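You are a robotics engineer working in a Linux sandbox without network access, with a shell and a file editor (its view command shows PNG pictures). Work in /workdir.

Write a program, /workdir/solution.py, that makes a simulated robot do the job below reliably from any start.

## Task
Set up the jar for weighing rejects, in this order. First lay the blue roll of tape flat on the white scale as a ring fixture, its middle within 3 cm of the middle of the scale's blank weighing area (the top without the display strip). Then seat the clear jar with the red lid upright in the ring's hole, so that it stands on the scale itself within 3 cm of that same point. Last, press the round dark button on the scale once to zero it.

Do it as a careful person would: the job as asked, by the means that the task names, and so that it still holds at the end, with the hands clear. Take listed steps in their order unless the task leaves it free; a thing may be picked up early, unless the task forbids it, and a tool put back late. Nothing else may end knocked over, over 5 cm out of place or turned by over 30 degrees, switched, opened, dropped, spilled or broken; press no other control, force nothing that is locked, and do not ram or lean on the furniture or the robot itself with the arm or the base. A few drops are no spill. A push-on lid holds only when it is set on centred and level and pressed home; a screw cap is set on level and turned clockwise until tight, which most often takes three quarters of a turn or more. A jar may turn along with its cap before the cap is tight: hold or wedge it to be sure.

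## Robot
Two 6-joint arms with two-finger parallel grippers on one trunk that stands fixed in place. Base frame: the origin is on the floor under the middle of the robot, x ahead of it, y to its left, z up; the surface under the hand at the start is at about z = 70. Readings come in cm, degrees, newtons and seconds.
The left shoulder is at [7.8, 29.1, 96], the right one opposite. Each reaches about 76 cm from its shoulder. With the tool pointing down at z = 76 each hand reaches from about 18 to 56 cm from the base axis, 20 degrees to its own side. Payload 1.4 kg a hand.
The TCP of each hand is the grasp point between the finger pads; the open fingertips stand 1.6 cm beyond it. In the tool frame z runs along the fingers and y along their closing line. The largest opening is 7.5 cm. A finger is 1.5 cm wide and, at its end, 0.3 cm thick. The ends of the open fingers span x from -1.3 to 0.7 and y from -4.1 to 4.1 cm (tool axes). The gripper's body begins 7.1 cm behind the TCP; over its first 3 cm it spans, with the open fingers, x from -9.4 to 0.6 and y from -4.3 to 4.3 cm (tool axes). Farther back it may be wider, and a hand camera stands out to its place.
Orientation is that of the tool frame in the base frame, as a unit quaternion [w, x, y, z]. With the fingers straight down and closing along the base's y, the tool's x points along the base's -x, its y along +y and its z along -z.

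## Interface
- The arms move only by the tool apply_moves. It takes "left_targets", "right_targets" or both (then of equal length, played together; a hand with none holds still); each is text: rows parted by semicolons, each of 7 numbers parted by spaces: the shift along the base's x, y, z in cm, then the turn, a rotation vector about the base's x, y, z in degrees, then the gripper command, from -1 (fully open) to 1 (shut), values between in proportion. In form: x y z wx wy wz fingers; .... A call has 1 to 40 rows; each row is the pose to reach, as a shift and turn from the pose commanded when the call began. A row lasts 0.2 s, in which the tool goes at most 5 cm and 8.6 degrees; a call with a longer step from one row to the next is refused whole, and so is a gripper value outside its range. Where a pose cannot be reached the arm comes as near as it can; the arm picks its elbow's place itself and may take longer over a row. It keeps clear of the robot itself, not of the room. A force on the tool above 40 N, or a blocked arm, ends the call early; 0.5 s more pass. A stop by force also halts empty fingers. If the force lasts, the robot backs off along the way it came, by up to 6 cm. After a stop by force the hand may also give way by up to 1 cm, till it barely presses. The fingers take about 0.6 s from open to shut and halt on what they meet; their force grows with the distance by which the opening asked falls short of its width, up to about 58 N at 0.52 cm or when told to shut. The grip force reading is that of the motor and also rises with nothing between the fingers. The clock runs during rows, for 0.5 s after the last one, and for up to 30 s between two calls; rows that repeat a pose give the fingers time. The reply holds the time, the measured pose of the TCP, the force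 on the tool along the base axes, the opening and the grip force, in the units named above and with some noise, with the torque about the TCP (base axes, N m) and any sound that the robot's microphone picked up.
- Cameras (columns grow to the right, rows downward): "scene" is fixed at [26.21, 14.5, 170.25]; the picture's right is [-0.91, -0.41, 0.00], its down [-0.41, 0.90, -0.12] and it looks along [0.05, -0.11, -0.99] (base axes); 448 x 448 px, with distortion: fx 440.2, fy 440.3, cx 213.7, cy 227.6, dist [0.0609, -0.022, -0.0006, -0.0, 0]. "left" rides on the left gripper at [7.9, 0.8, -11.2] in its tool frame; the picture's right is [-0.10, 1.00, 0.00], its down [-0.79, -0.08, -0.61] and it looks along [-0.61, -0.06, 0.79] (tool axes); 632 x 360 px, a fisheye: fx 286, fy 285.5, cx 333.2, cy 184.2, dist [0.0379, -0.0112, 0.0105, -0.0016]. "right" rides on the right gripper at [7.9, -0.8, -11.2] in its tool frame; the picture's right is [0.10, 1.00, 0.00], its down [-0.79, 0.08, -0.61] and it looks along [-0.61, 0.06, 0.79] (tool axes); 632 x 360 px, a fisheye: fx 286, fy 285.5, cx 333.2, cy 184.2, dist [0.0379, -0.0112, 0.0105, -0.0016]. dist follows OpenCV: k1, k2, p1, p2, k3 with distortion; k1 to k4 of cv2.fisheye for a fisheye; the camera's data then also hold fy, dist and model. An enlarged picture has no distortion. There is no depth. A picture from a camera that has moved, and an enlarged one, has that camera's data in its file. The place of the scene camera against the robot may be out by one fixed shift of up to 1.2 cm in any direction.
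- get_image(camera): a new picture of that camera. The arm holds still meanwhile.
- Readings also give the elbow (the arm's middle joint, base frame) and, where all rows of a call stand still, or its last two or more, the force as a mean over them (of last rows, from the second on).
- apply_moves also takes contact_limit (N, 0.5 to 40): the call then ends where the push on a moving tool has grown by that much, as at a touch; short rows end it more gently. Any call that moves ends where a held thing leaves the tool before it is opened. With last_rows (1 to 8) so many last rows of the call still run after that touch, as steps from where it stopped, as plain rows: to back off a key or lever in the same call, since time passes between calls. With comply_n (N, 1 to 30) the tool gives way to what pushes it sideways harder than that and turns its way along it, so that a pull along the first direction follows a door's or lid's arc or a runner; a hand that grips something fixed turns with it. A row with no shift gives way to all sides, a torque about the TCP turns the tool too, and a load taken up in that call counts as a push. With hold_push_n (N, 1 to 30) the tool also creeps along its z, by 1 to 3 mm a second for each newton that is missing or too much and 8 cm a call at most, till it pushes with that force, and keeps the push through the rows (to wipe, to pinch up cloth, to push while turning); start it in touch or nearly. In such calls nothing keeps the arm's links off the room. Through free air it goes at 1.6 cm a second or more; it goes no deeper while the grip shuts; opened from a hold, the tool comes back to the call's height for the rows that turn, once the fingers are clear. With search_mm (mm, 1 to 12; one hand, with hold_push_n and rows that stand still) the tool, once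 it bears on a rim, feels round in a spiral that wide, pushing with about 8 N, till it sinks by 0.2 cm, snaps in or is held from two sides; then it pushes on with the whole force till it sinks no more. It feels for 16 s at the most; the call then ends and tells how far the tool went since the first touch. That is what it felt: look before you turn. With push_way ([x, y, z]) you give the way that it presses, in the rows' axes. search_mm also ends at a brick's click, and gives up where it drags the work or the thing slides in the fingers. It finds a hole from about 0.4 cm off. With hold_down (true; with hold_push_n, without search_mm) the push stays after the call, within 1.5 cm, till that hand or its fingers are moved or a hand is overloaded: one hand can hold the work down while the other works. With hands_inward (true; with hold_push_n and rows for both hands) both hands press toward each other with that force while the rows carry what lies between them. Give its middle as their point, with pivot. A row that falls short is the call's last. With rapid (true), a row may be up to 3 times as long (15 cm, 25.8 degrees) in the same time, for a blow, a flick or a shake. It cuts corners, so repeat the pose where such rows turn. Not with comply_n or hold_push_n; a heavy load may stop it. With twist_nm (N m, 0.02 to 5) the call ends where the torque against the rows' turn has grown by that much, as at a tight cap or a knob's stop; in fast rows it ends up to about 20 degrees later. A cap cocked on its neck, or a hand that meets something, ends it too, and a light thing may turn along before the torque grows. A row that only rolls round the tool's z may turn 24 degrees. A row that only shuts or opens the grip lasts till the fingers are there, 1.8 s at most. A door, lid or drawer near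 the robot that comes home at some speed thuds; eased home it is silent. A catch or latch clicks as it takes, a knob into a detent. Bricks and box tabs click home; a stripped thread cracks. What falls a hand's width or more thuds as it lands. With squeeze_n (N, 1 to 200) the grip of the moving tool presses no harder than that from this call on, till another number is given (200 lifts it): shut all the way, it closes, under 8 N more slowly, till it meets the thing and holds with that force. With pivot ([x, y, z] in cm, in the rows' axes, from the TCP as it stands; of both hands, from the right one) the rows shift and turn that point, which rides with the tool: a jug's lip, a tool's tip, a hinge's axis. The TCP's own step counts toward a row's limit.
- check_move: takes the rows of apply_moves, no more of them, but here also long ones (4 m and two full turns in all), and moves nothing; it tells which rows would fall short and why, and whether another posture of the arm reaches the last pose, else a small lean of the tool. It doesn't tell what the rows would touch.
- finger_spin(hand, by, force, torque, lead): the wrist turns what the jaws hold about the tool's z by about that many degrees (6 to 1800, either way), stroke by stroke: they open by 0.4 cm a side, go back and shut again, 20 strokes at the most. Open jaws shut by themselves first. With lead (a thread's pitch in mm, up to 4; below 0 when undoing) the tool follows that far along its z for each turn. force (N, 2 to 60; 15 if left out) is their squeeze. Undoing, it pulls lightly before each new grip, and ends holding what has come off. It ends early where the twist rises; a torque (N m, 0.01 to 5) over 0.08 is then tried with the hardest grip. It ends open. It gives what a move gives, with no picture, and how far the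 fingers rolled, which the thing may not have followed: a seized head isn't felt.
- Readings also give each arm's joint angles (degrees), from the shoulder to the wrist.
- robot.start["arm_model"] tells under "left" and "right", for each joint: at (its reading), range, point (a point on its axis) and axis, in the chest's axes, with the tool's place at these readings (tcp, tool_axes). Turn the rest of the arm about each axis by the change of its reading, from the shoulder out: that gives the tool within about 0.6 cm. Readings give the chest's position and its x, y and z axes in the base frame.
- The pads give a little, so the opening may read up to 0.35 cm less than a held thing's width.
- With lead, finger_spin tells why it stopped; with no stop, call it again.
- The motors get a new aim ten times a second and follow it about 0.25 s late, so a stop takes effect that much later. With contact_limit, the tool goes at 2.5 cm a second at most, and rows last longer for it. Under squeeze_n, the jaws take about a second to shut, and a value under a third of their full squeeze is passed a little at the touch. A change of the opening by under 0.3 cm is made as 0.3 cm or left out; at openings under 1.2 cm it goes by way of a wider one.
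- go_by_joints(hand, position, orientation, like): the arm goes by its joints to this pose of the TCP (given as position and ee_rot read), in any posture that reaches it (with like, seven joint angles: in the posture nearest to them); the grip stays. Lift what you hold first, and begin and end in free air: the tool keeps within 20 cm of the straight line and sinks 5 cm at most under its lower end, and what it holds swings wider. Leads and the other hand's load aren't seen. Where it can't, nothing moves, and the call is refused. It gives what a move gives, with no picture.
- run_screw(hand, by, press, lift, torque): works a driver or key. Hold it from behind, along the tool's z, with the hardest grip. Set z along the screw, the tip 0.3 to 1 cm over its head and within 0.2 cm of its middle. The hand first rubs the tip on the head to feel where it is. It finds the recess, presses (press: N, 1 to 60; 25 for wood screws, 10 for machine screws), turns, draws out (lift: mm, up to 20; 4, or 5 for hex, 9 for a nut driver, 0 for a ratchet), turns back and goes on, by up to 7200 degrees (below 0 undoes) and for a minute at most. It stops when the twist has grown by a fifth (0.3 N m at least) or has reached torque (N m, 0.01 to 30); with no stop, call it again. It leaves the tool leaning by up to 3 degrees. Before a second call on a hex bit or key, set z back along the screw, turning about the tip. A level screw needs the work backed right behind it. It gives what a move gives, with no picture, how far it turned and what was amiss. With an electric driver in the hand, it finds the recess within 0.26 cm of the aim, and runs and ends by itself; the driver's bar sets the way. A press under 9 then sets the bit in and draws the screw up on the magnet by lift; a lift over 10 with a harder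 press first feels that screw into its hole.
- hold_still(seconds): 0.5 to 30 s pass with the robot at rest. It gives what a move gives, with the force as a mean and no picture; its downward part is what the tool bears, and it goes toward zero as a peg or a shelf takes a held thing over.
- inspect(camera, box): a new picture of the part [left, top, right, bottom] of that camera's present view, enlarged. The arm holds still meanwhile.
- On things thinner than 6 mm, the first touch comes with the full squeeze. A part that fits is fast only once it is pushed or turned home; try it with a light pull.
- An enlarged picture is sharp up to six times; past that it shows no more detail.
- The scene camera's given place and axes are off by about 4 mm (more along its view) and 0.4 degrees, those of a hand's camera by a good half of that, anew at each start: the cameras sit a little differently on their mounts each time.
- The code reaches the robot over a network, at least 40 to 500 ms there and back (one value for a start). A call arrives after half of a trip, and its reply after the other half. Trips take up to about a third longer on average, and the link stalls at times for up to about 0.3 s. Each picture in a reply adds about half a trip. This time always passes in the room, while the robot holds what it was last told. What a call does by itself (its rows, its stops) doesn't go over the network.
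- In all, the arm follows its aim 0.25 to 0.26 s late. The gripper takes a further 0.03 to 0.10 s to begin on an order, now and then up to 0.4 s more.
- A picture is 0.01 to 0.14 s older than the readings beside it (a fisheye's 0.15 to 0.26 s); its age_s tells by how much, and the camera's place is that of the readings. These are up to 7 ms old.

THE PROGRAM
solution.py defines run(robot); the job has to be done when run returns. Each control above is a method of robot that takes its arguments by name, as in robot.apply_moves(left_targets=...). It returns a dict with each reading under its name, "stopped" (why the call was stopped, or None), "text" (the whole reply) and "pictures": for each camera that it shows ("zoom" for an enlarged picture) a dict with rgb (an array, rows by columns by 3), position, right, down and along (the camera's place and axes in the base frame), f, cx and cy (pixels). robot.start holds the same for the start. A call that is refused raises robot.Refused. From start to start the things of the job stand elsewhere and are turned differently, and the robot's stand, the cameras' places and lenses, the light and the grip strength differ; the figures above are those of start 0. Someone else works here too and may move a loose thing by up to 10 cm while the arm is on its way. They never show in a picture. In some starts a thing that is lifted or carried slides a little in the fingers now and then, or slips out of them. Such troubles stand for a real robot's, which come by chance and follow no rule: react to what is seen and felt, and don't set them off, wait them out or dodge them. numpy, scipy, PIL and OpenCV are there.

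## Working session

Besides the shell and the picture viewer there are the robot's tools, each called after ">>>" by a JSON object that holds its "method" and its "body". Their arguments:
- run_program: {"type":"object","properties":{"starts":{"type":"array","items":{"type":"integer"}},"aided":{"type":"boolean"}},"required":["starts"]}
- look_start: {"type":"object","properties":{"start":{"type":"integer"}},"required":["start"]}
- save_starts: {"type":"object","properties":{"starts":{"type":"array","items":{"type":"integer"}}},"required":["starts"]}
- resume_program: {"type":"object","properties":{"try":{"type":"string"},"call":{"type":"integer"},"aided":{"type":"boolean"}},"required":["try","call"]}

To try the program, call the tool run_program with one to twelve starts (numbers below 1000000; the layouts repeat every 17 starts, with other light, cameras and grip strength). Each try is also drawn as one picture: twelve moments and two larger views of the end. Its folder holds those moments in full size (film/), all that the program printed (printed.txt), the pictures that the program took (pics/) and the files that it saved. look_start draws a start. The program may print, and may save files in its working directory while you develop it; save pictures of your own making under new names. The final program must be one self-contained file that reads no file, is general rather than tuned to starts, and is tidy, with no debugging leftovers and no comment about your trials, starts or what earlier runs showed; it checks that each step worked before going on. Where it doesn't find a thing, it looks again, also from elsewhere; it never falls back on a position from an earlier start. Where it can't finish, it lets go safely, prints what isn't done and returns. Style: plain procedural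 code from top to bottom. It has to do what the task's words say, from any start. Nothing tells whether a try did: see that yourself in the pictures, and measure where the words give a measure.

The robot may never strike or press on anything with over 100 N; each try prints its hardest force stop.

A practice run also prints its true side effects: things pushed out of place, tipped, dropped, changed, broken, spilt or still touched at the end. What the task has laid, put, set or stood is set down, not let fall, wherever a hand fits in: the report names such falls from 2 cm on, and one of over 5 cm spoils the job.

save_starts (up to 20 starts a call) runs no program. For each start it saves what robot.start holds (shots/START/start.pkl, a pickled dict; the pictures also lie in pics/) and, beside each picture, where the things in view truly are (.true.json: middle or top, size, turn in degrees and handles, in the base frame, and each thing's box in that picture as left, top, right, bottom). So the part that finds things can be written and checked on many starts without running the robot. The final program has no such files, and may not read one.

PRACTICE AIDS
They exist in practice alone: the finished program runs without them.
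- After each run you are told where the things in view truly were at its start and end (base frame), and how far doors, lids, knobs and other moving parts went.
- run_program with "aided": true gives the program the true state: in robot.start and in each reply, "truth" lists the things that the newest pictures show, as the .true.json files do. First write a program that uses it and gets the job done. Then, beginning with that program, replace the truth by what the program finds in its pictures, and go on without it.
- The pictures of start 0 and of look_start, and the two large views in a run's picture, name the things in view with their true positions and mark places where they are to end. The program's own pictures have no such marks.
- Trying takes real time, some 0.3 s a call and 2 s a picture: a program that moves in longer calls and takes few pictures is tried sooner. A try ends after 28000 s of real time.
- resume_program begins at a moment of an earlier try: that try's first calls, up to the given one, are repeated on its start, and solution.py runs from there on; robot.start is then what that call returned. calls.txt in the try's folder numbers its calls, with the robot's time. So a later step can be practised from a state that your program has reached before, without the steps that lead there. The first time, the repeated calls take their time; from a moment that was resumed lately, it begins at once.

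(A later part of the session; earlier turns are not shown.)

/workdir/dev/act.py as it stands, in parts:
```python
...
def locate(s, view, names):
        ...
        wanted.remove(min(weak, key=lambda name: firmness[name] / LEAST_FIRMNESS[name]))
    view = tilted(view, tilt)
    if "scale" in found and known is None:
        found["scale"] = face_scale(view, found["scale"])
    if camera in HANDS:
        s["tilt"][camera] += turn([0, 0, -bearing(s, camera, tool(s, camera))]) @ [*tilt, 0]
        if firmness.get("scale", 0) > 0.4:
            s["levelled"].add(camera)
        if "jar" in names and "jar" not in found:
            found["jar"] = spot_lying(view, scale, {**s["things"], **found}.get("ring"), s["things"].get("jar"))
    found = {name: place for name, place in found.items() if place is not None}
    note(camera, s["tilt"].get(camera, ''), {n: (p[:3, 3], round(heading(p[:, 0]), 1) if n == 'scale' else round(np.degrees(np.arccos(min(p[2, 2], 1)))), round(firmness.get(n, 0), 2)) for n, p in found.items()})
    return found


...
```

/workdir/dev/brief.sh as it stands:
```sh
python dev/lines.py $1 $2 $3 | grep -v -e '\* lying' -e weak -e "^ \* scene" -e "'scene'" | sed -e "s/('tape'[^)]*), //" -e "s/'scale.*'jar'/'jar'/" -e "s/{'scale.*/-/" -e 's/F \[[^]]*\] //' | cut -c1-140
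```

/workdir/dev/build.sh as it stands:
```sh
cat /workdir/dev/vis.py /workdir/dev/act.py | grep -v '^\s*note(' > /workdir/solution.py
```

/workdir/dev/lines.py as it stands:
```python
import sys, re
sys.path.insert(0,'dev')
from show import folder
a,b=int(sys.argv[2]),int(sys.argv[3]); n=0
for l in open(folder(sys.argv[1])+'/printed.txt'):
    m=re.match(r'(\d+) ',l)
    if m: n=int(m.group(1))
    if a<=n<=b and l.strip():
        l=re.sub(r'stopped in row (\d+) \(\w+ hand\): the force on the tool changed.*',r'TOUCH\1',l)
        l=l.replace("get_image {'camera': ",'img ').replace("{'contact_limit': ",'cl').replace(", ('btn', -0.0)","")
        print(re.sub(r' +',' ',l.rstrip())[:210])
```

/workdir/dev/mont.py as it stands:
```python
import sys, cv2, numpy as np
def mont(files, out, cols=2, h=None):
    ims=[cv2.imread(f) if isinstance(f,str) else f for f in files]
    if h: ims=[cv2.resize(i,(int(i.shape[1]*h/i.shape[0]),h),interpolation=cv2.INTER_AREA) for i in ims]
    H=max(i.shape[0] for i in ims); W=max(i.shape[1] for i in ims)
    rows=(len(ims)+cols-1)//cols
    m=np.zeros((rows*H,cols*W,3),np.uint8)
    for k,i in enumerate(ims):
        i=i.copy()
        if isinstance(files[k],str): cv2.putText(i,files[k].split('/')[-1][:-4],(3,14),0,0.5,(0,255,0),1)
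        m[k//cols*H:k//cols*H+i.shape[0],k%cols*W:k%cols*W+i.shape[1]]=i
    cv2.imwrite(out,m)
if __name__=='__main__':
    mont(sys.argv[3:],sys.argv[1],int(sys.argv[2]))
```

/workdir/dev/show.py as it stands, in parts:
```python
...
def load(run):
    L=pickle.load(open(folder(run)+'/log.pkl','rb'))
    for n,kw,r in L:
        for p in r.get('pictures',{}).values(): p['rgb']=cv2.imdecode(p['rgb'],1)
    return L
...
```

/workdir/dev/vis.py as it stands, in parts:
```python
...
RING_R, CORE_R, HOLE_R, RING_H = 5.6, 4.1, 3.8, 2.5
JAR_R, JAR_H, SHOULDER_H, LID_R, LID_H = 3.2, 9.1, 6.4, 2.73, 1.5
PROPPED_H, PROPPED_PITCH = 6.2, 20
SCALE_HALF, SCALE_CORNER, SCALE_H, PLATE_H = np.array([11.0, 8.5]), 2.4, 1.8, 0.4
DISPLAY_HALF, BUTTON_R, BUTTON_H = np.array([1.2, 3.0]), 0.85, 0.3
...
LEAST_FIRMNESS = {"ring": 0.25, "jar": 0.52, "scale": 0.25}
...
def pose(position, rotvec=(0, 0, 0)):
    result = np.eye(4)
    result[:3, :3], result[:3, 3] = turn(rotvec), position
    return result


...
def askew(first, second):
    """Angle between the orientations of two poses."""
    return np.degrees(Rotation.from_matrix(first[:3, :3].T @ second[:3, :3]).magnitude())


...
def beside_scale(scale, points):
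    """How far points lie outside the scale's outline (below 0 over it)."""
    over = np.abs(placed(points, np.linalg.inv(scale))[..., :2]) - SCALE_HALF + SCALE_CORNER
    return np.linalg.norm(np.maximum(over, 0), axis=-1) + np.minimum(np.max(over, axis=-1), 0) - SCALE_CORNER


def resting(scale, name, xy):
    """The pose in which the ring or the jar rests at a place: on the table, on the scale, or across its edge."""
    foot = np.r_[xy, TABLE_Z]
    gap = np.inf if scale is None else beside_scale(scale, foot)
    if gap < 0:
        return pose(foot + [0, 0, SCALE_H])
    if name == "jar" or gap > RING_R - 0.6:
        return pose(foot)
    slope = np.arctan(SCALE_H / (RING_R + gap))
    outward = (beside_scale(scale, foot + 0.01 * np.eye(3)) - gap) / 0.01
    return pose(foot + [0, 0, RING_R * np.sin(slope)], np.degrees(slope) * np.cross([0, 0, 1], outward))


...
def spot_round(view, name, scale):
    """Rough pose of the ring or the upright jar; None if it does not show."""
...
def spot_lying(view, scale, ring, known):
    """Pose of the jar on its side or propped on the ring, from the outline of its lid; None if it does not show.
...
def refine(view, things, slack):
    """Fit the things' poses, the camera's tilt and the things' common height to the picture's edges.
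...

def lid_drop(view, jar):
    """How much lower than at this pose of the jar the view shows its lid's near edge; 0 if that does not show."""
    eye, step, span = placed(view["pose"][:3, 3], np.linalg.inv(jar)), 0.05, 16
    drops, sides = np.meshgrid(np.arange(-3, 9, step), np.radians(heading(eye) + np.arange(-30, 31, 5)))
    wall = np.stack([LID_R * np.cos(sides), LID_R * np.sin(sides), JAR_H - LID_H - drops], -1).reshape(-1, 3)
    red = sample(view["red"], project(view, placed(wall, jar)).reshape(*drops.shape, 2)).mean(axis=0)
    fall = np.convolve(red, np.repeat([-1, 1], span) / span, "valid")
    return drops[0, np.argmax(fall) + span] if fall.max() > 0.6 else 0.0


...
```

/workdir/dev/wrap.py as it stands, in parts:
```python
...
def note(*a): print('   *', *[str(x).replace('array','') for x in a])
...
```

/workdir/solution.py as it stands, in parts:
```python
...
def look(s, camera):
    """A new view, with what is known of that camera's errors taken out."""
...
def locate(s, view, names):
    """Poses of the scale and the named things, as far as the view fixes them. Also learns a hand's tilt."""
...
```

View /workdir/pics/m1.png

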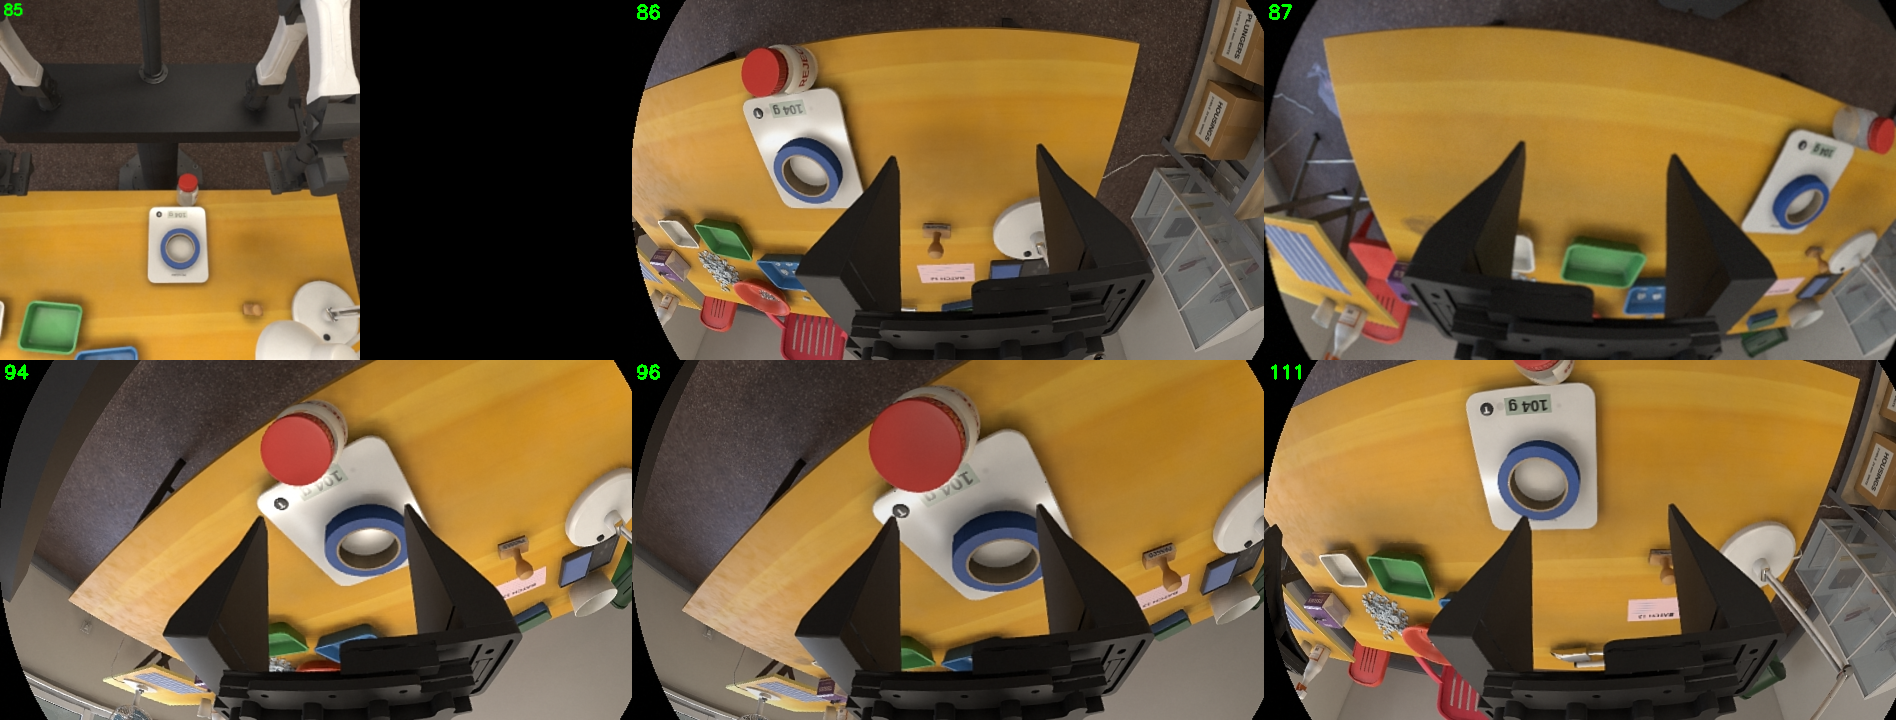

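```bash
cd /workdir && cat dev/t_firm.py; echo ------; cat dev/t_lie.py; echo ------; cat dev/show.py; sh dev/brief.sh 29_62 62 78
```

```text
import sys, re, glob, numpy as np
rows=[]
for d in sum((glob.glob(f'runs/{a}_*') for a in sys.argv[1:]),[]):
    prev=''; tilt=None; z=0
    for l in open(d+'/printed.txt'):
        m=re.match(r"(\d+) get_image \{'camera': '(\w+)'\}(.*)",l)
        if m:
            n,cam=int(m.group(1)),m.group(2); t=re.search(r"' jar', \[(.*?)\], (\d+)",m.group(3)); tilt=int(t.group(2)) if t else None
            kind=cam if cam=='scene' else ('survey' if prev.startswith('img') else 'hover'); prev='img'
        elif re.match(r'\d+ ',l): prev='mv'
        m=re.search(r"'jar': \(\(\[(.*?)\]\), (\d+), ([\d.]+)\)",l)
        if m and int(m.group(2))==0 and tilt is not None: rows.append((kind,tilt>10,float(m.group(3)),d[5:],n))
for k in ('scene','survey','hover'):
    for bad in (False,True):
        v=sorted((r[2],r[3],r[4]) for r in rows if r[0]==k and r[1]==bad)
        if v: print(k,'fallen' if bad else 'upright',len(v),np.percentile([x[0] for x in v],[0,1,5,25,50,100]), v[-3:] if bad else v[:4])
------
"""Offline: lying-jar fits on logged hand pictures. args RUN_START from"""
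import sys; sys.path.insert(0,'dev'); sys.path.insert(0,'.')
from show import load
import solution as S, numpy as np, time
class R:
    def get_image(self, camera): return self.r
def replay(run, first, last=999, quiet=True):
    L=load(run); rob=R()
    s={"robot":rob,"reading":L[0][2],"arms":L[0][2]['arm_model'],"things":{},"levelled":set(),"tilt":{h:np.zeros(3) for h in S.HANDS},"mounts":{h:[] for h in S.HANDS}}
    note=S.note
    for i,(n,kw,r) in enumerate(L[:last+1]):
        if 'left_position' in r: s['reading']=r
        if n=='get_image' and (i<8 or i>=first):
            rob.r=r; S.note=(lambda *a:None) if i<first else note
            if i>=first: print(i,kw['camera'],[(t['name'],t['centre'],t['tilt']) for t in r.get('truth',[]) if 'jar' in t['name']])
            t0=time.time(); f=S.locate(s,S.look(s,kw['camera']),('ring','jar')); s['things']={**f,**s['things']}
    S.note=note
if __name__=='__main__': replay(sys.argv[1],*map(int,sys.argv[2:]))
------
import sys, pickle, cv2, numpy as np, glob
sys.path.insert(0,'dev')
from mont import mont
def folder(run):
    run=str(run)
    if '_' in run:
        a,b=run.split('_'); return f'runs/{int(a):03d}_start{b}'
    return glob.glob(f'runs/{int(run):03d}_*')[0]
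def load(run):
    L=pickle.load(open(folder(run)+'/log.pkl','rb'))
    for n,kw,r in L:
        for p in r.get('pictures',{}).values(): p['rgb']=cv2.imdecode(p['rgb'],1)
    return L
if __name__=='__main__':
    L=load(sys.argv[1]); ims=[]
    for a in sys.argv[3:]:
        im=list(L[int(a)][2]['pictures'].values())[0]['rgb'][:,:,::-1].copy()
        cv2.putText(im,a,(4,18),0,0.6,(0,255,0),2); ims.append(im)
    mont(ims,'pics/m1.png',int(sys.argv[2]),h=360)
62 t73.5 l 6 by [ 0.26 -4.01 -0.55 0.34 0.6 -3.83 -0.52] -> [35.89 2.29 82.35] op 6.14 15.5
63 img 'left'} [(' jar', [37.0, 3.3, 81.6], 1)]
 * held jar 5.2261239457488955
64 t75.7 l 6 by [ 0.3 -4.11 0.04 -0.34 0.01 -3.83 -0.52] -> [36.27 -1.8 82.52] op 6.14 15.8
65 img 'left'} [(' jar', [37.5, -0.8, 81.7], 0)]
 * held jar 5.326123945748895
66 img 'left'} [(' jar', [37.5, -0.8, 81.7], 0)]
 * left [3.49 4.21 0. ] -
67 t78.2 l 7 by [ -5.69 -13.96 -1.07 0.04 1.78 -0.31 -0.52] -> [ 32.24 -13.97 82.01] op 6.14 15.6
68 t79.1 l 2 by [-1.66 -1.79 -0.56 2.35 1.99 0.47 -0.52] -> [ 33.44 -15.9 81.75] op 6.16 16.0
69 t80.8 l 3 by [-2.86 0.14 -0.05 6.75 4.77 0.49 -0.52] -> [ 31.64 -12.96 77.46] op 6.14 16.2 stopped in row 2 (left hand): the force on the
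70 t82.2 l 5 by [-1.06 -2.8 -2.01 -0.96 -0.01 0.25 -0.52] -> [ 30.99 -13.98 77.43] op 6.14 15.0 stopped in row 4 (left hand): the force on t
71 t83.9 l 4 by [ 0. 0. 0. 0. 0. 0. -0.84] -> [ 30.9 -14. 77.33] op 6.94 0.0
72 t85.6 l 4 by [ 0. 0. 0. 0. 0. 0. -1.] -> [ 31.06 -14.22 77.44] op 7.49 0.0
73 t86.9 l 3 by [ 0. 0. 2. 0. 0. 0. -1.] -> [ 30.69 -13.64 76.84] op 7.49 0.1 stopped in row 3 (left hand): the force on the tool passed its
MISPLACED jar [-5, -11.9, -1.5]
74 t88.2 l 6 by [ 0. 0. 9.16 0. 0. 0. -1. ] -> [ 31.26 -14.42 78.51] op 7.49 0.0 stopped in row 3 (left hand): the force on the tool passed 
75 t91.7 l 14 by [-0.26 46.42 16.49 1.37 -0.05 45.3 -1. ] -> [31.71 32.29 96.06] op 7.49 0.0
77 img 'left'} [(' jar', [33.2, -17.3, 73.2], 90)]
 * left [3.26 3.92 0. ] -
78 img 'right'} [(' jar', [33.2, -17.3, 73.2], 90)]
 * right [-0.75 -0.15 0. ] {'jar': (([ 32.07, -12.78, 73.02]), 90, 0)}
 * plan jar 2 right [-0.5 0.87 0. ] [ 0. 0. -1.] [ 32.48 -17.43 75. ]
 * plan jar 44 right [ 0.99 0.15 -0. ] [-0.09 0.64 -0.77] [ 32.77 -17.49 73.21]
 * plan jar 41 right [ 0.99 0.15 -0. ] [ 0. -0. -1.] [ 32.76 -17.43 73.02]
 * plan jar 370 right [-0.96 0.13 -0.26] [ 0.11 -0.66 -0.74] [ 32.72 -17.05 73.39]
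 * plan jar 32 right [-0.99 -0.15 0. ] [ 0. -0. -1.] [ 32.85 -18.02 73.02]
 * plan jar 41 right [0.47 0.88 0. ] [ 0.57 -0.3 -0.77] [ 32.14 -16.96 73.01]
 * plan jar 23 right [-0.99 -0.15 0. ] [ 0. -0. -1.] [ 32.85 -18.02 73.02]
 * plan jar 72 right [-0.67 0.74 0. ] [ 0.48 0.43 -0.77] [ 32.24 -17.73 73.01]
 * plan jar 2 right [0.26 0.97 0. ] [ 0. -0. -1.] [ 38.83 -34.6 75. ]
 * plan jar 42 right [ 0.99 0.15 -0. ] [-0.09 0.64 -0.77] [ 32.77 -17.49 73.21]
 * plan jar 45 right [-0.99 -0.15 0. ] [ 0. -0. -1.] [ 32.85 -18.02 73.02]
 * plan jar 44 right [-0.93 0.37 0. ] [-0.24 -0.6 -0.77] [ 39.2 -34.47 73.39]
 * plan jar 27 right [-0.99 -0.15 0. ] [ 0. -0. -1.] [ 32.85 -18.02 73.02]
 * plan jar 50 right [0.66 0.75 0. ] [ 0.48 -0.43 -0.77] [ 38.61 -34.23 73.01]
 * plan jar 28 right [-0.99 -0.15 0. ] [ 0. -0. -1.] [ 32.85 -18.02 73.02]
 * plan jar 47 right [-0.48 0.88 0. ] [ 0.57 0.31 -0.77] [ 38.52 -35. 73.01]
 * plan jar 1 left [0.5 0.87 0. ] [ 0. -0. -1.] [34.48 15.99 75. ]
 * plan jar 57 right [ 0.99 0.15 -0. ] [-0.09 0.64 -0.77] [ 32.77 -17.49 73.21]
 * plan jar 92 right [ 0.99 0.15 -0. ] [ 0. -0. -1.] [ 32.76 -17.43 73.02]
 * plan jar 71 left [0.71 0.7 0. ] [ 0.45 -0.46 -0.77] [34.26 16.32 73.01]
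 * plan jar 92 right [-0.99 -0.15 0. ] [ 0. -0. -1.] [ 32.85 -18.02 73.02]
 * plan jar 44 left [-0.41 0.91 0. ] [ 0.58 0.27 -0.77] [34.12 15.56 73.01]
 * plan jar 96 right [-0.99 -0.15 0. ] [ 0. -0. -1.] [ 32.85 -18.02 73.02]
 * plan jar 261 left [0.96 0.08 0.26] [ 0.15 0.66 -0.74] [34.7 15.61 73.39]
 * plan jar 44 right [ 0.99 0.15 -0. ] [-0.09 0.64 -0.77] [ 32.77 -17.49 73.21]
```

```bash
cd /workdir && python - <<'EOF'
def sub(path, pairs):
    s=open(path).read()
    for a,b in pairs:
        assert s.count(a)==1,(a,s.count(a))
        s=s.replace(a,b)
    open(path,'w').write(s)
sub('dev/vis.py',[
('''PROPPED_H, PROPPED_PITCH = 6.2, 20
''','''PROPPED_H, PROPPED_PITCH, EDGE_LEAN = 6.2, 20, 18
'''),
('''def resting(scale, name, xy):''','''def edge_axis(scale, point):
    """The axis about which a thing at this point tips off the scale's edge."""
    outward = (beside_scale(scale, point + 0.01 * np.eye(3)) - beside_scale(scale, point)) / 0.01
    return np.cross([0, 0, 1], outward)


def resting(scale, name, xy):'''),
('''    outward = (beside_scale(scale, foot + 0.01 * np.eye(3)) - gap) / 0.01
    return pose(foot + [0, 0, RING_R * np.sin(slope)], np.degrees(slope) * np.cross([0, 0, 1], outward))
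''','''    return pose(foot + [0, 0, RING_R * np.sin(slope)], np.degrees(slope) * edge_axis(scale, foot))
'''),
('''def lid_drop(view, jar):''','''def spot_leaning(view, scale, least_firmness):
    """Pose of the jar with its foot across the scale's edge; None unless the view fixes that so firmly."""
    jar = spot_round(view, "jar", scale)
    if jar is None or not 0 < beside_scale(scale, jar[:3, 3]) < JAR_H:
        return None
    guess = pose(jar[:3, 3] + [0, 0, JAR_H + 0.5], EDGE_LEAN * edge_axis(scale, jar[:3, 3])) @ pose([0, 0, -JAR_H])
    found, _, firmness = refine(view, {"jar": guess}, {"view": [0, 0, 0], "jar": [50, 50, 0.5, 3, 3, 0]})
    note('leaning', found["jar"][:3, 3], round(np.degrees(np.arccos(found["jar"][2, 2]))), round(askew(found["jar"], guess)), round(firmness["jar"], 2), round(least_firmness, 2))
    return found["jar"] if firmness["jar"] > least_firmness and askew(found["jar"], guess) < 10 else None


def lid_drop(view, jar):'''),
])
sub('dev/act.py',[
('''        if "jar" in names and "jar" not in found:
            found["jar"] = spot_lying(''','''        if "jar" in names and scale is not None:
            leaning = spot_leaning(view, found.get("scale", scale), firmness.get("jar", LEAST_FIRMNESS["jar"]) + 0.1)
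            found.update({} if leaning is None else {"jar": leaning})
        if "jar" in names and "jar" not in found:
            found["jar"] = spot_lying('''),
])
EOF
cat dev/vis.py dev/act.py dev/wrap.py > solution.py
python dev/t_lie.py 29_60 85 2>&1 | grep -v weak | sed -e "s/{'scale.*'jar'/'jar'/" -e "s/{'scale.*/-/" -e "s/, ('jar lid.*//" | cut -c1-150; python dev/t_lie.py 29_61 98 135 2>&1 | grep -v weak | sed -e "s/{'scale.*'jar'/'jar'/" -e "s/{'scale.*/-/" -e "s/, ('jar lid.*//" | cut -c1-150
```

```text
85 scene [('reject jar', [30.0, 10.0, 74.9], 17)
   * scene  -
86 left [('reject jar', [30.0, 10.0, 74.9], 17)
   * leaning [29.6   9.93 70.95] 18 3 0.7 0.62
   * left [-0.32 -1.22  0.  ] 'jar': (([29.6 ,  9.93, 70.95]), 18, 0)}
87 right [('reject jar', [30.0, 10.0, 74.9], 17)
   * leaning [33.29  9.31 70.81] 17 2 0.5 0.62
   * right [-3.67 -2.46  0.  ] -
90 scene [('reject jar', [30.0, 10.0, 74.9], 17)
   * scene  -
91 left [('reject jar', [30.0, 10.0, 74.9], 17)
   * leaning [28.49  9.12 70.85] 17 3 1.0 0.62
   * left [-0.71 -0.94  0.  ] 'jar': (([28.49,  9.12, 70.85]), 17, 0)}
92 right [('reject jar', [30.0, 10.0, 74.9], 17)
   * leaning [34.63  9.46 70.33] 16 3 0.57 0.68
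   * right [-2.87 -2.54  0.  ] 'jar': (([32.58, 11.11, 69.55]), 0, 0.58)}
94 left [('reject jar', [30.0, 10.0, 74.9], 17)
   * leaning [31.39  9.72 70.69] 18 2 0.9 0.62
   * left [-0.5  -1.04  0.  ] 'jar': (([31.39,  9.72, 70.69]), 18, 0)}
96 left [('reject jar', [30.0, 10.0, 74.9], 17)
   * leaning [31.51  9.93 70.63] 18 1 0.7 0.67
   * left [-0.45 -0.97  0.  ] 'jar': (([31.51,  9.93, 70.63]), 18, 0.57)}
100 scene [('reject jar', [30.0, 10.0, 74.9], 17)
   * scene  -
101 left [('reject jar', [30.0, 10.0, 74.9], 17)
   * leaning [29.52  9.97 70.92] 17 3 0.7 0.62
   * left [-0.27 -1.14  0.  ] 'jar': (([29.52,  9.97, 70.92]), 17, 0)}
102 right [('reject jar', [30.0, 10.0, 74.9], 17)
   * leaning [33.36  9.65 70.72] 17 2 0.55 0.62
   * right [-3.46 -2.49  0.  ] -
105 scene [('reject jar', [30.0, 10.0, 74.9], 17)
   * scene  -
106 left [('reject jar', [30.0, 10.0, 74.9], 17)
   * leaning [28.46  8.99 70.84] 17 4 1.0 0.62
   * left [-0.68 -0.81  0.  ] 'jar': (([28.46,  8.99, 70.84]), 17, 0)}
107 right [('reject jar', [30.0, 10.0, 74.9], 17)
   * leaning [34.17  9.03 70.65] 15 3 0.43 0.62
   * right [-2.91 -2.55  0.  ] -
110 scene [('reject jar', [30.0, 10.0, 74.9], 17)
   * scene  -
111 left [('reject jar', [30.0, 10.0, 74.9], 17)
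   * left [ 0.17 -1.06  0.  ] -
112 right [('reject jar', [30.0, 10.0, 74.9], 17)
   * leaning [32.53 10.32 70.49] 17 2 0.54 0.62
   * right [-3.98 -2.11  0.  ] -
98 scene [('reject jar', [30.0, 4.5, 74.9], 16)
   * scene  'jar': (([29.54,  5.99, 69.39]), 0, 0.59)}
99 left [('reject jar', [30.0, 4.5, 74.9], 16)
   * leaning [32.11  4.42 70.93] 17 5 0.94 0.62
   * left [1.29 2.74 0.  ] 'jar': (([32.11,  4.42, 70.93]), 17, 0)}
100 right [('reject jar', [30.0, 4.5, 74.9], 16)
   * leaning [33.79  4.29 70.64] 17 1 0.59 0.62
   * right [0.68 1.36 0.  ] -
102 left [('reject jar', [30.0, 4.5, 74.9], 16)
   * leaning [31.02  3.23 70.99] 18 4 0.79 0.62
   * left [1.58 3.12 0.  ] 'jar': (([31.02,  3.23, 70.99]), 18, 0)}
104 left [('reject jar', [30.0, 4.5, 74.9], 16)
   * leaning [31.01  3.19 71.09] 19 4 0.66 0.62
   * left [1.6  3.19 0.  ] 'jar': (([31.01,  3.19, 71.09]), 19, 0)}
107 scene [('reject jar', [30.0, 4.5, 74.9], 16)
   * scene  'jar': (([29.54,  5.99, 69.39]), 0, 0.59)}
108 left [('reject jar', [30.0, 4.5, 74.9], 16)
   * leaning [31.98  4.52 70.93] 17 5 0.91 0.62
   * left [1.35 2.89 0.  ] 'jar': (([31.98,  4.52, 70.93]), 17, 0)}
109 right [('reject jar', [30.0, 4.5, 74.9], 16)
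   * leaning [33.78  4.12 70.74] 17 1 0.56 0.62
   * right [0.64 1.36 0.  ] -
111 right [('reject jar', [30.0, 4.5, 74.9], 16)
   * leaning [30.84  5.7  71.06] 16 2 0.85 0.62
   * right [-0.8  2.1  0. ] 'jar': (([30.84,  5.7 , 71.06]), 16, 0)}
113 right [('reject jar', [30.0, 4.5, 74.9], 16)
   * leaning [30.51  6.   70.98] 16 3 0.67 0.62
   * right [-1.    2.22  0.  ] 'jar': (([30.51,  6.  , 70.98]), 16, 0)}
116 scene [('reject jar', [30.0, 4.5, 74.9], 16)
   * scene  'jar': (([29.54,  5.99, 69.39]), 0, 0.59)}
117 left [('reject jar', [30.0, 4.5, 74.9], 16)
   * leaning [32.02  4.43 70.91] 17 5 0.88 0.62
   * left [1.25 2.82 0.  ] 'jar': (([32.02,  4.43, 70.91]), 17, 0)}
118 right [('reject jar', [30.0, 4.5, 74.9], 16)
   * leaning [33.67  3.9  70.55] 17 1 0.65 0.62
   * right [0.4 1.5 0. ] 'jar': (([33.67,  3.9 , 70.55]), 17, 0)}
120 left [('reject jar', [30.0, 4.5, 74.9], 16)
   * leaning [30.66  3.2  70.99] 16 5 0.66 0.62
   * left [1.67 3.19 0.  ] 'jar': (([30.66,  3.2 , 70.99]), 16, 0)}
122 left [('reject jar', [30.0, 4.5, 74.9], 16)
   * leaning [30.52  3.05 71.07] 16 7 0.6 0.62
   * left [1.83 3.32 0.  ] -
125 scene [('reject jar', [30.0, 4.5, 74.9], 16)
   * scene  'jar': (([29.54,  5.99, 69.39]), 0, 0.59)}
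126 left [('reject jar', [30.0, 4.5, 74.9], 16)
   * leaning [32.04  4.56 70.91] 17 5 0.85 0.62
   * left [1.32 2.93 0.  ] 'jar': (([32.04,  4.56, 70.91]), 17, 0)}
127 right [('reject jar', [30.0, 4.5, 74.9], 16)
   * leaning [33.76  4.14 70.61] 17 1 0.63 0.62
   * right [0.62 1.34 0.  ] 'jar': (([33.76,  4.14, 70.61]), 17, 0)}
129 right [('reject jar', [30.0, 4.5, 74.9], 16)
   * leaning [30.94  5.84 71.1 ] 18 0 0.89 0.62
   * right [0.43 2.32 0.  ] 'jar': (([30.94,  5.84, 71.1 ]), 18, 0)}
131 right [('reject jar', [30.0, 4.5, 74.9], 16)
   * leaning [30.97  5.84 71.16] 18 1 0.93 0.62
   * right [0.16 3.11 0.  ] {'ring': (([46.48,  1.79, 72.01]), 0, 0.55), 'jar': (([30.97,  5.84, 71.16]), 18, 0)}
134 scene [('reject jar', [30.0, 4.5, 74.9], 16)
   * scene  'jar': (([29.54,  5.99, 69.39]), 0, 0.59)}
135 left [('reject jar', [30.0, 4.5, 74.9], 16)
   * leaning [32.04  4.51 70.95] 17 5 0.88 0.62
   * left [1.22 2.88 0.  ] 'jar': (([32.04,  4.51, 70.95]), 17, 0)}
```

```bash
cd /workdir && nproc && cat > dev/t_lean.py <<'EOF'
import sys, glob; sys.path.insert(0,'dev'); sys.path.insert(0,'.')
from show import load
import solution as S, numpy as np
from multiprocessing import Pool
class R:
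    def get_image(self, camera): return self.r
def replay(run):
    try: L=load(run)
    except Exception: return []
    rob=R(); out=[]
    s={"robot":rob,"reading":L[0][2],"arms":L[0][2]['arm_model'],"things":{},"levelled":set(),"tilt":{h:np.zeros(3) for h in S.HANDS},"mounts":{h:[] for h in S.HANDS}}
    for i,(n,kw,r) in enumerate(L):
        if 'left_position' in r: s['reading']=r
        if n=='get_image':
            c=kw['camera']
            if c!='scene' and (s['reading'][c+'_gripper_force']>3 or s['reading'][c+'_opening']<4): continue
            if c=='scene': s['things']={}
            notes=[]; S.note=lambda *a: notes.append(a); rob.r=r
            f=S.locate(s,S.look(s,c),('ring','jar')); s['things']={**f,**s['things']}
            t=[t for t in r.get('truth',[]) if t['name']=='reject jar']
            for a in notes:
                if a[0]=='leaning' and t: out.append((run,i,c,t[0]['tilt'],a[3],float(a[4]),float(a[5])))
    return out
if __name__=='__main__':
    runs=[f"{int(d[5:8])}_{d.split('start')[1]}" for a in sys.argv[1:] for d in glob.glob(f'runs/{a}_*')]
    with Pool(4) as p: rows=sum(p.map(replay,runs,1),[])
    import pickle; pickle.dump(rows,open('/tmp/lean.pkl','wb'))
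    for lab,sel in (('upright',lambda t:t<8),('fallen',lambda t:t>40)):
        v=[r for r in rows if sel(r[3])]
        acc=[r for r in v if r[5]>r[6] and r[4]<10]
        print(lab,len(v),'accepted',len(acc)); [print('  ',r) for r in acc[:30]]
        print('  closest',sorted(v,key=lambda r:r[6]-r[5])[:6])
EOF
time OMP_NUM_THREADS=1 OPENBLAS_NUM_THREADS=1 timeout 560 python dev/t_lean.py 020 021 022 023 029
```

```text
2
upright 184 accepted 1
   ('23_52', 133, 'left', 0, 3, 0.76, 0.66)
  closest [('23_52', 133, 'left', 0, 3, 0.76, 0.66), ('23_57', 97, 'left', 0, 2, 0.88, 0.89), ('21_16', 4, 'left', 0, 2, 0.79, 0.87), ('21_16', 7, 'right', 0, 11, 0.62, 0.71), ('23_58', 53, 'left', 0, 1, 0.56, 0.65), ('20_16', 7, 'right', 0, 11, 0.62, 0.72)]
fallen 45 accepted 0
  closest [('20_13', 97, 'left', 91, 2, 0.24, 0.62), ('21_7', 163, 'left', 91, 1, 0.16, 0.62), ('20_13', 92, 'left', 91, 2, 0.15, 0.62), ('21_7', 253, 'left', 90, 1, 0.15, 0.62), ('21_7', 283, 'left', 91, 1, 0.15, 0.62), ('21_7', 372, 'left', 90, 1, 0.15, 0.62)]
real	3m34.688s
user	6m32.775s
sys	0m15.289s
```

```bash
cd /workdir && python - <<'EOF'
import pickle
rows=pickle.load(open('/tmp/lean.pkl','rb'))
print('upright jar, upright fit rejected:',sorted([(r[5],r[0],r[1],r[4]) for r in rows if r[3]<8 and r[6]==0.62],reverse=True)[:10])
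print('tilted 8..40:',[(r[0],r[1],r[3],r[5],r[6]) for r in rows if 8<=r[3]<=40 and not r[0].startswith('29_6')][:20])
def sub(path, pairs):
    s=open(path).read()
    for a,b in pairs:
        assert s.count(a)==1,(a,s.count(a))
        s=s.replace(a,b)
    open(path,'w').write(s)
sub('dev/vis.py',[
('''def spot_leaning(view, scale, least_firmness):
    """Pose of the jar with its foot across the scale's edge; None unless the view fixes that so firmly."""
    jar = spot_round(view, "jar", scale)
    if jar is None or not 0''','''def spot_leaning(view, scale):
    """Pose of the jar with its foot across the scale's edge; None if it does not show."""
    jar = spot_round(view, "jar", scale)
    if jar is None or scale is None or not 0'''),
(', round(least_firmness, 2))',', 0.58)'),
('''firmness["jar"] > least_firmness and''','''firmness["jar"] > LEAST_FIRMNESS["jar"] + 0.06 and'''),
])
sub('dev/act.py',[
('''        if "jar" in names and scale is not None:
            leaning = spot_leaning(view, found.get("scale", scale), firmness.get("jar", LEAST_FIRMNESS["jar"]) + 0.1)
            found.update({} if leaning is None else {"jar": leaning})
        if "jar" in names and "jar" not in found:
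            found["jar"] = spot_lying(view, scale, {**s["things"], **found}.get("ring"), s["things"].get("jar"))
''','''        if "jar" in names and "jar" not in found:
            others = {**s["things"], **found}
            found["jar"] = spot_leaning(view, others.get("scale"))
            if found["jar"] is None:
                found["jar"] = spot_lying(view, scale, others.get("ring"), others.get("jar"))
'''),
])
EOF
(cat dev/vis.py dev/act.py dev/wrap.py dev/scen.py; echo 'SCENARIOS=[("jar",[-5,11.5,-1.5]),("jar",[-16.2,3,-1.5]),("jar",[-3,10.8,-1.3]),("jar",[-6,12.0,-1.5])]') > solution.py; python -c "import solution"
```

```text
upright jar, upright fit rejected: [(0.5, '22_7', 80, 3), (0.5, '22_7', 72, 3), (0.5, '22_10', 100, 4), (0.5, '22_10', 92, 4), (0.47, '23_57', 93, 3), (0.45, '22_7', 88, 3), (0.45, '21_4', 109, 3), (0.43, '22_10', 78, 3), (0.41, '22_9', 137, 2), (0.4, '22_7', 84, 1)]
tilted 8..40: []
```

>>> {"method": "run_program", "body": {"starts": [60,61,62,64,66,67], "aided": true}}

```text
start 60: the program ran to its end; ended at 171 s after 146 calls; force stops 0; side effects: none; picture: runs/030_start60/film.png
truly, at the start (base frame, cm): masking tape middle [35.1, -26.8, 71.2], turned -96.0 degrees; kitchen scale pan top [46.8, 7.0, 71.8], turned -90.0 degrees; reject jar middle [34.8, 36.5, 74.4], turned -115.0 degrees; kitchen scale tare button middle [36.4, 1.5, 71.9], slid to -0.0 (shut 0.0, open 0.2); jar lid middle [34.8, 36.5, 78.4], turned -115.0 degrees; kitchen scale middle [45.0, 7.0, 70.9], turned -90.0 degrees; rubber stamp middle [63.0, 27.0, 73.4], turned -95.0 degrees; desk lamp middle [67.5, 36.6, 92.8], turned 20.0 degrees; green parts tray middle [66.5, -26.0, 71.7], turned 84.0 degrees
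truly, at the end (base frame, cm): masking tape middle [46.8, 7.4, 73.0], turned -52.0 degrees; kitchen scale pan top [46.8, 7.0, 71.8], turned -90.0 degrees; reject jar middle [46.7, 7.5, 76.2], turned -176.0 degrees; kitchen scale tare button middle [36.4, 1.5, 71.9], slid to -0.0 (shut 0.0, open 0.2); jar lid middle [46.7, 7.5, 80.2], turned -176.0 degrees; kitchen scale middle [45.0, 7.0, 70.9], turned -90.0 degrees; desk lamp middle [67.5, 36.6, 92.8], turned 20.0 degrees; rubber stamp middle [63.0, 27.0, 73.4], turned -95.0 degrees; green parts tray middle [66.5, -26.0, 71.7], turned 84.0 degrees; white parts tray middle [65.5, -45.0, 71.5], turned 93.0 degrees
truly, parts that move: kitchen scale tare button slides from 0 (shut) to 2 (open) mm: -0 at the start, -0 to 2 on the way, -0 at the end; cord lock button slides from 0 (shut) to 3 (open) mm: -0 at the start, -0 to -0 on the way, -0 at the end; desk lamp switch slides from 0 (shut) to 2 (open) mm: -0 at the start, -0 to -0 on the way, -0 at the end

start 61: the program ran to its end; ended at 187 s after 156 calls; force stops 0; side effects: none; picture: runs/030_start61/film.png
truly, at the start (base frame, cm): masking tape middle [37.1, -16.9, 71.2], turned 134.0 degrees; kitchen scale pan top [46.8, 2.0, 71.8], turned -90.0 degrees; reject jar middle [40.7, 31.6, 74.4], turned -15.0 degrees; kitchen scale tare button middle [36.4, -3.5, 71.9], slid to -0.0 (shut 0.0, open 0.2); jar lid middle [40.7, 31.6, 78.4], turned -15.0 degrees; kitchen scale middle [45.0, 2.0, 70.9], turned -90.0 degrees; rubber stamp middle [63.0, 22.0, 73.4], turned -95.0 degrees; desk lamp middle [67.5, 31.6, 92.8], turned 20.0 degrees
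truly, at the end (base frame, cm): masking tape middle [46.7, 2.0, 73.0], turned 115.0 degrees; kitchen scale pan top [46.8, 2.0, 71.8], turned -90.0 degrees; reject jar middle [46.6, 2.1, 76.2], turned -46.0 degrees; kitchen scale tare button middle [36.4, -3.5, 71.9], slid to -0.0 (shut 0.0, open 0.2); jar lid middle [46.6, 2.1, 80.2], turned -46.0 degrees; desk lamp middle [67.5, 31.6, 92.8], turned 20.0 degrees; rubber stamp middle [63.0, 22.0, 73.4], turned -95.0 degrees; kitchen scale middle [45.0, 2.0, 70.9], turned -90.0 degrees; green parts tray middle [66.5, -31.0, 71.7], turned 84.0 degrees
truly, parts that move: kitchen scale tare button slides from 0 (shut) to 2 (open) mm: -0 at the start, -0 to 2 on the way, -0 at the end; cord lock button slides from 0 (shut) to 3 (open) mm: -0 at the start, -0 to -0 on the way, -0 at the end; desk lamp switch slides from 0 (shut) to 2 (open) mm: -0 at the start, -0 to -0 on the way, -0 at the end

start 62: the program ran to its end; ended at 180 s after 151 calls; force stops 0; side effects: none; picture: runs/030_start62/film.png
truly, at the start (base frame, cm): masking tape middle [39.1, -35.3, 71.2], turned -3.0 degrees; kitchen scale pan top [36.8, -3.0, 71.8], turned -90.0 degrees; reject jar middle [35.2, 15.1, 74.4], turned 133.0 degrees; kitchen scale tare button middle [26.4, -8.5, 71.9], slid to -0.0 (shut 0.0, open 0.2); jar lid middle [35.2, 15.1, 78.4], turned 133.0 degrees; green parts tray middle [56.5, -36.0, 71.7], turned 84.0 degrees; kitchen scale middle [35.0, -3.0, 70.9], turned -90.0 degrees; finished cord lock middle [65.8, -24.9, 70.8], turned -167.0 degrees; cord lock button middle [66.0, -25.5, 70.8], slid to -0.0 (shut 0.0, open 0.3); cord lock button middle [65.1, -21.2, 70.8], slid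 to -0.0 (shut 0.0, open 0.3); finished cord lock middle [65.7, -21.0, 70.8], turned 109.0 degrees; rubber stamp middle [53.0, 17.0, 73.4], turned -95.0 degrees; finished cord lock middle [65.9, -17.2, 70.8], turned -132.0 degrees; white parts tray middle [55.5, -55.0, 71.5], turned 93.0 degrees; cord lock button middle [66.3, -17.7, 70.8], slid to -0.0 (shut 0.0, open 0.3); blue parts tray middle [68.0, -21.0, 71.7], turned 94.0 degrees
truly, at the end (base frame, cm): masking tape middle [36.7, -2.8, 73.0], turned 53.0 degrees; kitchen scale pan top [36.8, -3.0, 71.8], turned -90.0 degrees; reject jar middle [36.8, -2.9, 76.2], turned 93.0 degrees; kitchen scale tare button middle [26.4, -8.5, 71.9], slid to -0.0 (shut 0.0, open 0.2); desk lamp middle [57.5, 26.6, 92.8], turned 20.0 degrees; jar lid middle [36.8, -2.9, 80.2], turned 93.0 degrees; rubber stamp middle [53.0, 17.0, 73.4], turned -95.0 degrees; green parts tray middle [56.5, -36.0, 71.7], turned 84.0 degrees; desk lamp switch middle [59.4, 34.9, 72.2], slid to -0.0 (shut 0.0, open 0.2); kitchen scale middle [35.0, -3.0, 70.9], turned -90.0 degrees; white parts tray middle [55.5, -55.0, 71.5], turned 93.0 degrees; finished cord lock middle [65.8, -24.9, 70.8], turned -167.0 degrees; cord lock button middle [66.0, -25.5, 70.8], slid to -0.0 (shut 0.0, open 0.3); cord lock button middle [65.1, -21.2, 70.8], slid to -0.0 (shut 0.0, open 0.3); finished cord lock middle [65.7, -21.0, 70.8], turned 109.0 degrees
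truly, parts that move: kitchen scale tare button slides from 0 (shut) to 2 (open) mm: -0 at the start, -0 to 2 on the way, -0 at the end; cord lock button slides from 0 (shut) to 3 (open) mm: -0 at the start, -0 to -0 on the way, -0 at the end; desk lamp switch slides from 0 (shut) to 2 (open) mm: -0 at the start, -0 to -0 on the way, -0 at the end

start 64: the program ran to its end; ended at 266 s after 220 calls; force stops 0; side effects: none; picture: runs/030_start64/film.png
truly, at the start (base frame, cm): masking tape middle [45.8, -17.5, 71.2], turned 90.0 degrees; kitchen scale pan top [41.8, 7.0, 71.8], turned -90.0 degrees; reject jar middle [39.1, 40.5, 74.4], turned 157.0 degrees; kitchen scale tare button middle [31.4, 1.5, 71.9], slid to -0.0 (shut 0.0, open 0.2); kitchen scale middle [40.0, 7.0, 70.9], turned -90.0 degrees; jar lid middle [39.1, 40.5, 78.4], turned 157.0 degrees; white parts tray middle [60.5, -45.0, 71.5], turned 93.0 degrees; rubber stamp middle [58.0, 27.0, 73.4], turned -95.0 degrees; green parts tray middle [61.5, -26.0, 71.7], turned 84.0 degrees; cord lock plunger middle [70.9, -43.2, 70.2], turned -62.0 degrees; cord lock plunger middle [71.9, -45.2, 70.2], turned -36.0 degrees; cord lock plunger middle [71.7, -41.3, 70.2], turned 41.0 degrees; cord lock housing middle [72.8, -42.9, 70.4], turned 104.0 degrees; desk lamp middle [62.5, 36.6, 92.8], turned 20.0 degrees; cord lock housing middle [73.8, -42.9, 71.1], turned -133.0 degrees; cord lock plunger middle [72.6, -39.3, 70.2], turned 18.0 degrees
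truly, at the end (base frame, cm): masking tape middle [43.3, 6.7, 73.0], turned 108.0 degrees; kitchen scale pan top [41.8, 7.0, 71.8], turned -90.0 degrees; reject jar middle [42.7, 7.2, 76.7], turned 90.0 degrees; kitchen scale tare button middle [31.4, 1.5, 71.9], slid to -0.0 (shut 0.0, open 0.2); jar lid middle [41.4, 8.1, 80.4], turned 90.0 degrees; desk lamp middle [62.5, 36.6, 92.8], turned 20.0 degrees; kitchen scale middle [40.0, 7.0, 70.9], turned -90.0 degrees; rubber stamp middle [58.0, 27.0, 73.4], turned -95.0 degrees; green parts tray middle [61.5, -26.0, 71.7], turned 84.0 degrees; white parts tray middle [60.5, -45.0, 71.5], turned 93.0 degrees; desk lamp switch middle [64.4, 44.9, 72.2], slid to -0.0 (shut 0.0, open 0.2)
truly, parts that move: kitchen scale tare button slides from 0 (shut) to 2 (open) mm: -0 at the start, -0 to -0 on the way, -0 at the end; desk lamp switch slides from 0 (shut) to 2 (open) mm: -0 at the start, -0 to -0 on the way, -0 at the end; cord lock button slides from 0 (shut) to 3 (open) mm: -0 at the start, -0 to -0 on the way, -0 at the end

start 66: the program ran to its end; ended at 183 s after 145 calls; force stops 0; side effects: none; picture: runs/030_start66/film.png
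truly, at the start (base frame, cm): masking tape middle [31.0, -30.3, 71.2], turned -98.0 degrees; kitchen scale pan top [41.8, -3.0, 71.8], turned -90.0 degrees; reject jar middle [27.1, 22.2, 74.4], turned 151.0 degrees; kitchen scale tare button middle [31.4, -8.5, 71.9], slid to -0.0 (shut 0.0, open 0.2); jar lid middle [27.1, 22.2, 78.4], turned 151.0 degrees; kitchen scale middle [40.0, -3.0, 70.9], turned -90.0 degrees; rubber stamp middle [58.0, 17.0, 73.4], turned -95.0 degrees; green parts tray middle [61.5, -36.0, 71.7], turned 84.0 degrees; desk lamp middle [62.5, 26.6, 92.8], turned 20.0 degrees
truly, at the end (base frame, cm): masking tape middle [41.9, -2.8, 73.0], turned -55.0 degrees; kitchen scale pan top [41.8, -3.0, 71.8], turned -90.0 degrees; reject jar middle [42.3, -3.2, 76.2], turned 120.0 degrees; kitchen scale tare button middle [31.4, -8.5, 71.9], slid to -0.0 (shut 0.0, open 0.2); desk lamp middle [62.5, 26.6, 92.8], turned 20.0 degrees; jar lid middle [42.3, -3.2, 80.2], turned 120.0 degrees; rubber stamp middle [58.0, 17.0, 73.4], turned -95.0 degrees; kitchen scale middle [40.0, -3.0, 70.9], turned -90.0 degrees; green parts tray middle [61.5, -36.0, 71.7], turned 84.0 degrees; desk lamp switch middle [64.4, 34.9, 72.2], slid to -0.0 (shut 0.0, open 0.2); white parts tray middle [60.5, -55.0, 71.5], turned 93.0 degrees
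truly, parts that move: kitchen scale tare button slides from 0 (shut) to 2 (open) mm: -0 at the start, -0 to 2 on the way, -0 at the end; desk lamp switch slides from 0 (shut) to 2 (open) mm: -0 at the start, -0 to -0 on the way, -0 at the end; cord lock button slides from 0 (shut) to 3 (open) mm: -0 at the start, -0 to -0 on the way, -0 at the end

start 67: the program ran to its end; ended at 192 s after 148 calls; force stops 0; side effects: none; picture: runs/030_start67/film.png
truly, at the start (base frame, cm): masking tape middle [32.2, -29.0, 71.2], turned -48.0 degrees; kitchen scale pan top [41.8, 2.0, 71.8], turned -90.0 degrees; reject jar middle [31.8, 18.5, 74.4], turned -78.0 degrees; kitchen scale tare button middle [31.4, -3.5, 71.9], slid to -0.0 (shut 0.0, open 0.2); jar lid middle [31.8, 18.5, 78.4], turned -78.0 degrees; kitchen scale middle [40.0, 2.0, 70.9], turned -90.0 degrees; rubber stamp middle [58.0, 22.0, 73.4], turned -95.0 degrees; green parts tray middle [61.5, -31.0, 71.7], turned 84.0 degrees; desk lamp middle [62.5, 31.6, 92.8], turned 20.0 degrees; finished cord lock middle [70.9, -12.2, 70.8], turned -132.0 degrees
truly, at the end (base frame, cm): masking tape middle [41.8, 2.3, 73.0], turned -4.0 degrees; kitchen scale pan top [41.8, 2.0, 71.8], turned -90.0 degrees; reject jar middle [41.8, 2.2, 76.2], turned -119.0 degrees; kitchen scale tare button middle [31.4, -3.5, 71.9], slid to -0.0 (shut 0.0, open 0.2); desk lamp middle [62.5, 31.6, 92.8], turned 20.0 degrees; jar lid middle [41.8, 2.2, 80.2], turned -119.0 degrees; rubber stamp middle [58.0, 22.0, 73.4], turned -95.0 degrees; green parts tray middle [61.5, -31.0, 71.7], turned 84.0 degrees; kitchen scale middle [40.0, 2.0, 70.9], turned -90.0 degrees; desk lamp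 switch middle [64.4, 39.9, 72.2], slid to -0.0 (shut 0.0, open 0.2); white parts tray middle [60.5, -50.0, 71.5], turned 93.0 degrees
truly, parts that move: kitchen scale tare button slides from 0 (shut) to 2 (open) mm: -0 at the start, -0 to 2 on the way, -0 at the end; desk lamp switch slides from 0 (shut) to 2 (open) mm: -0 at the start, -0 to -0 on the way, -0 at the end; cord lock button slides from 0 (shut) to 3 (open) mm: -0 at the start, -0 to -0 on the way, -0 at the end
```

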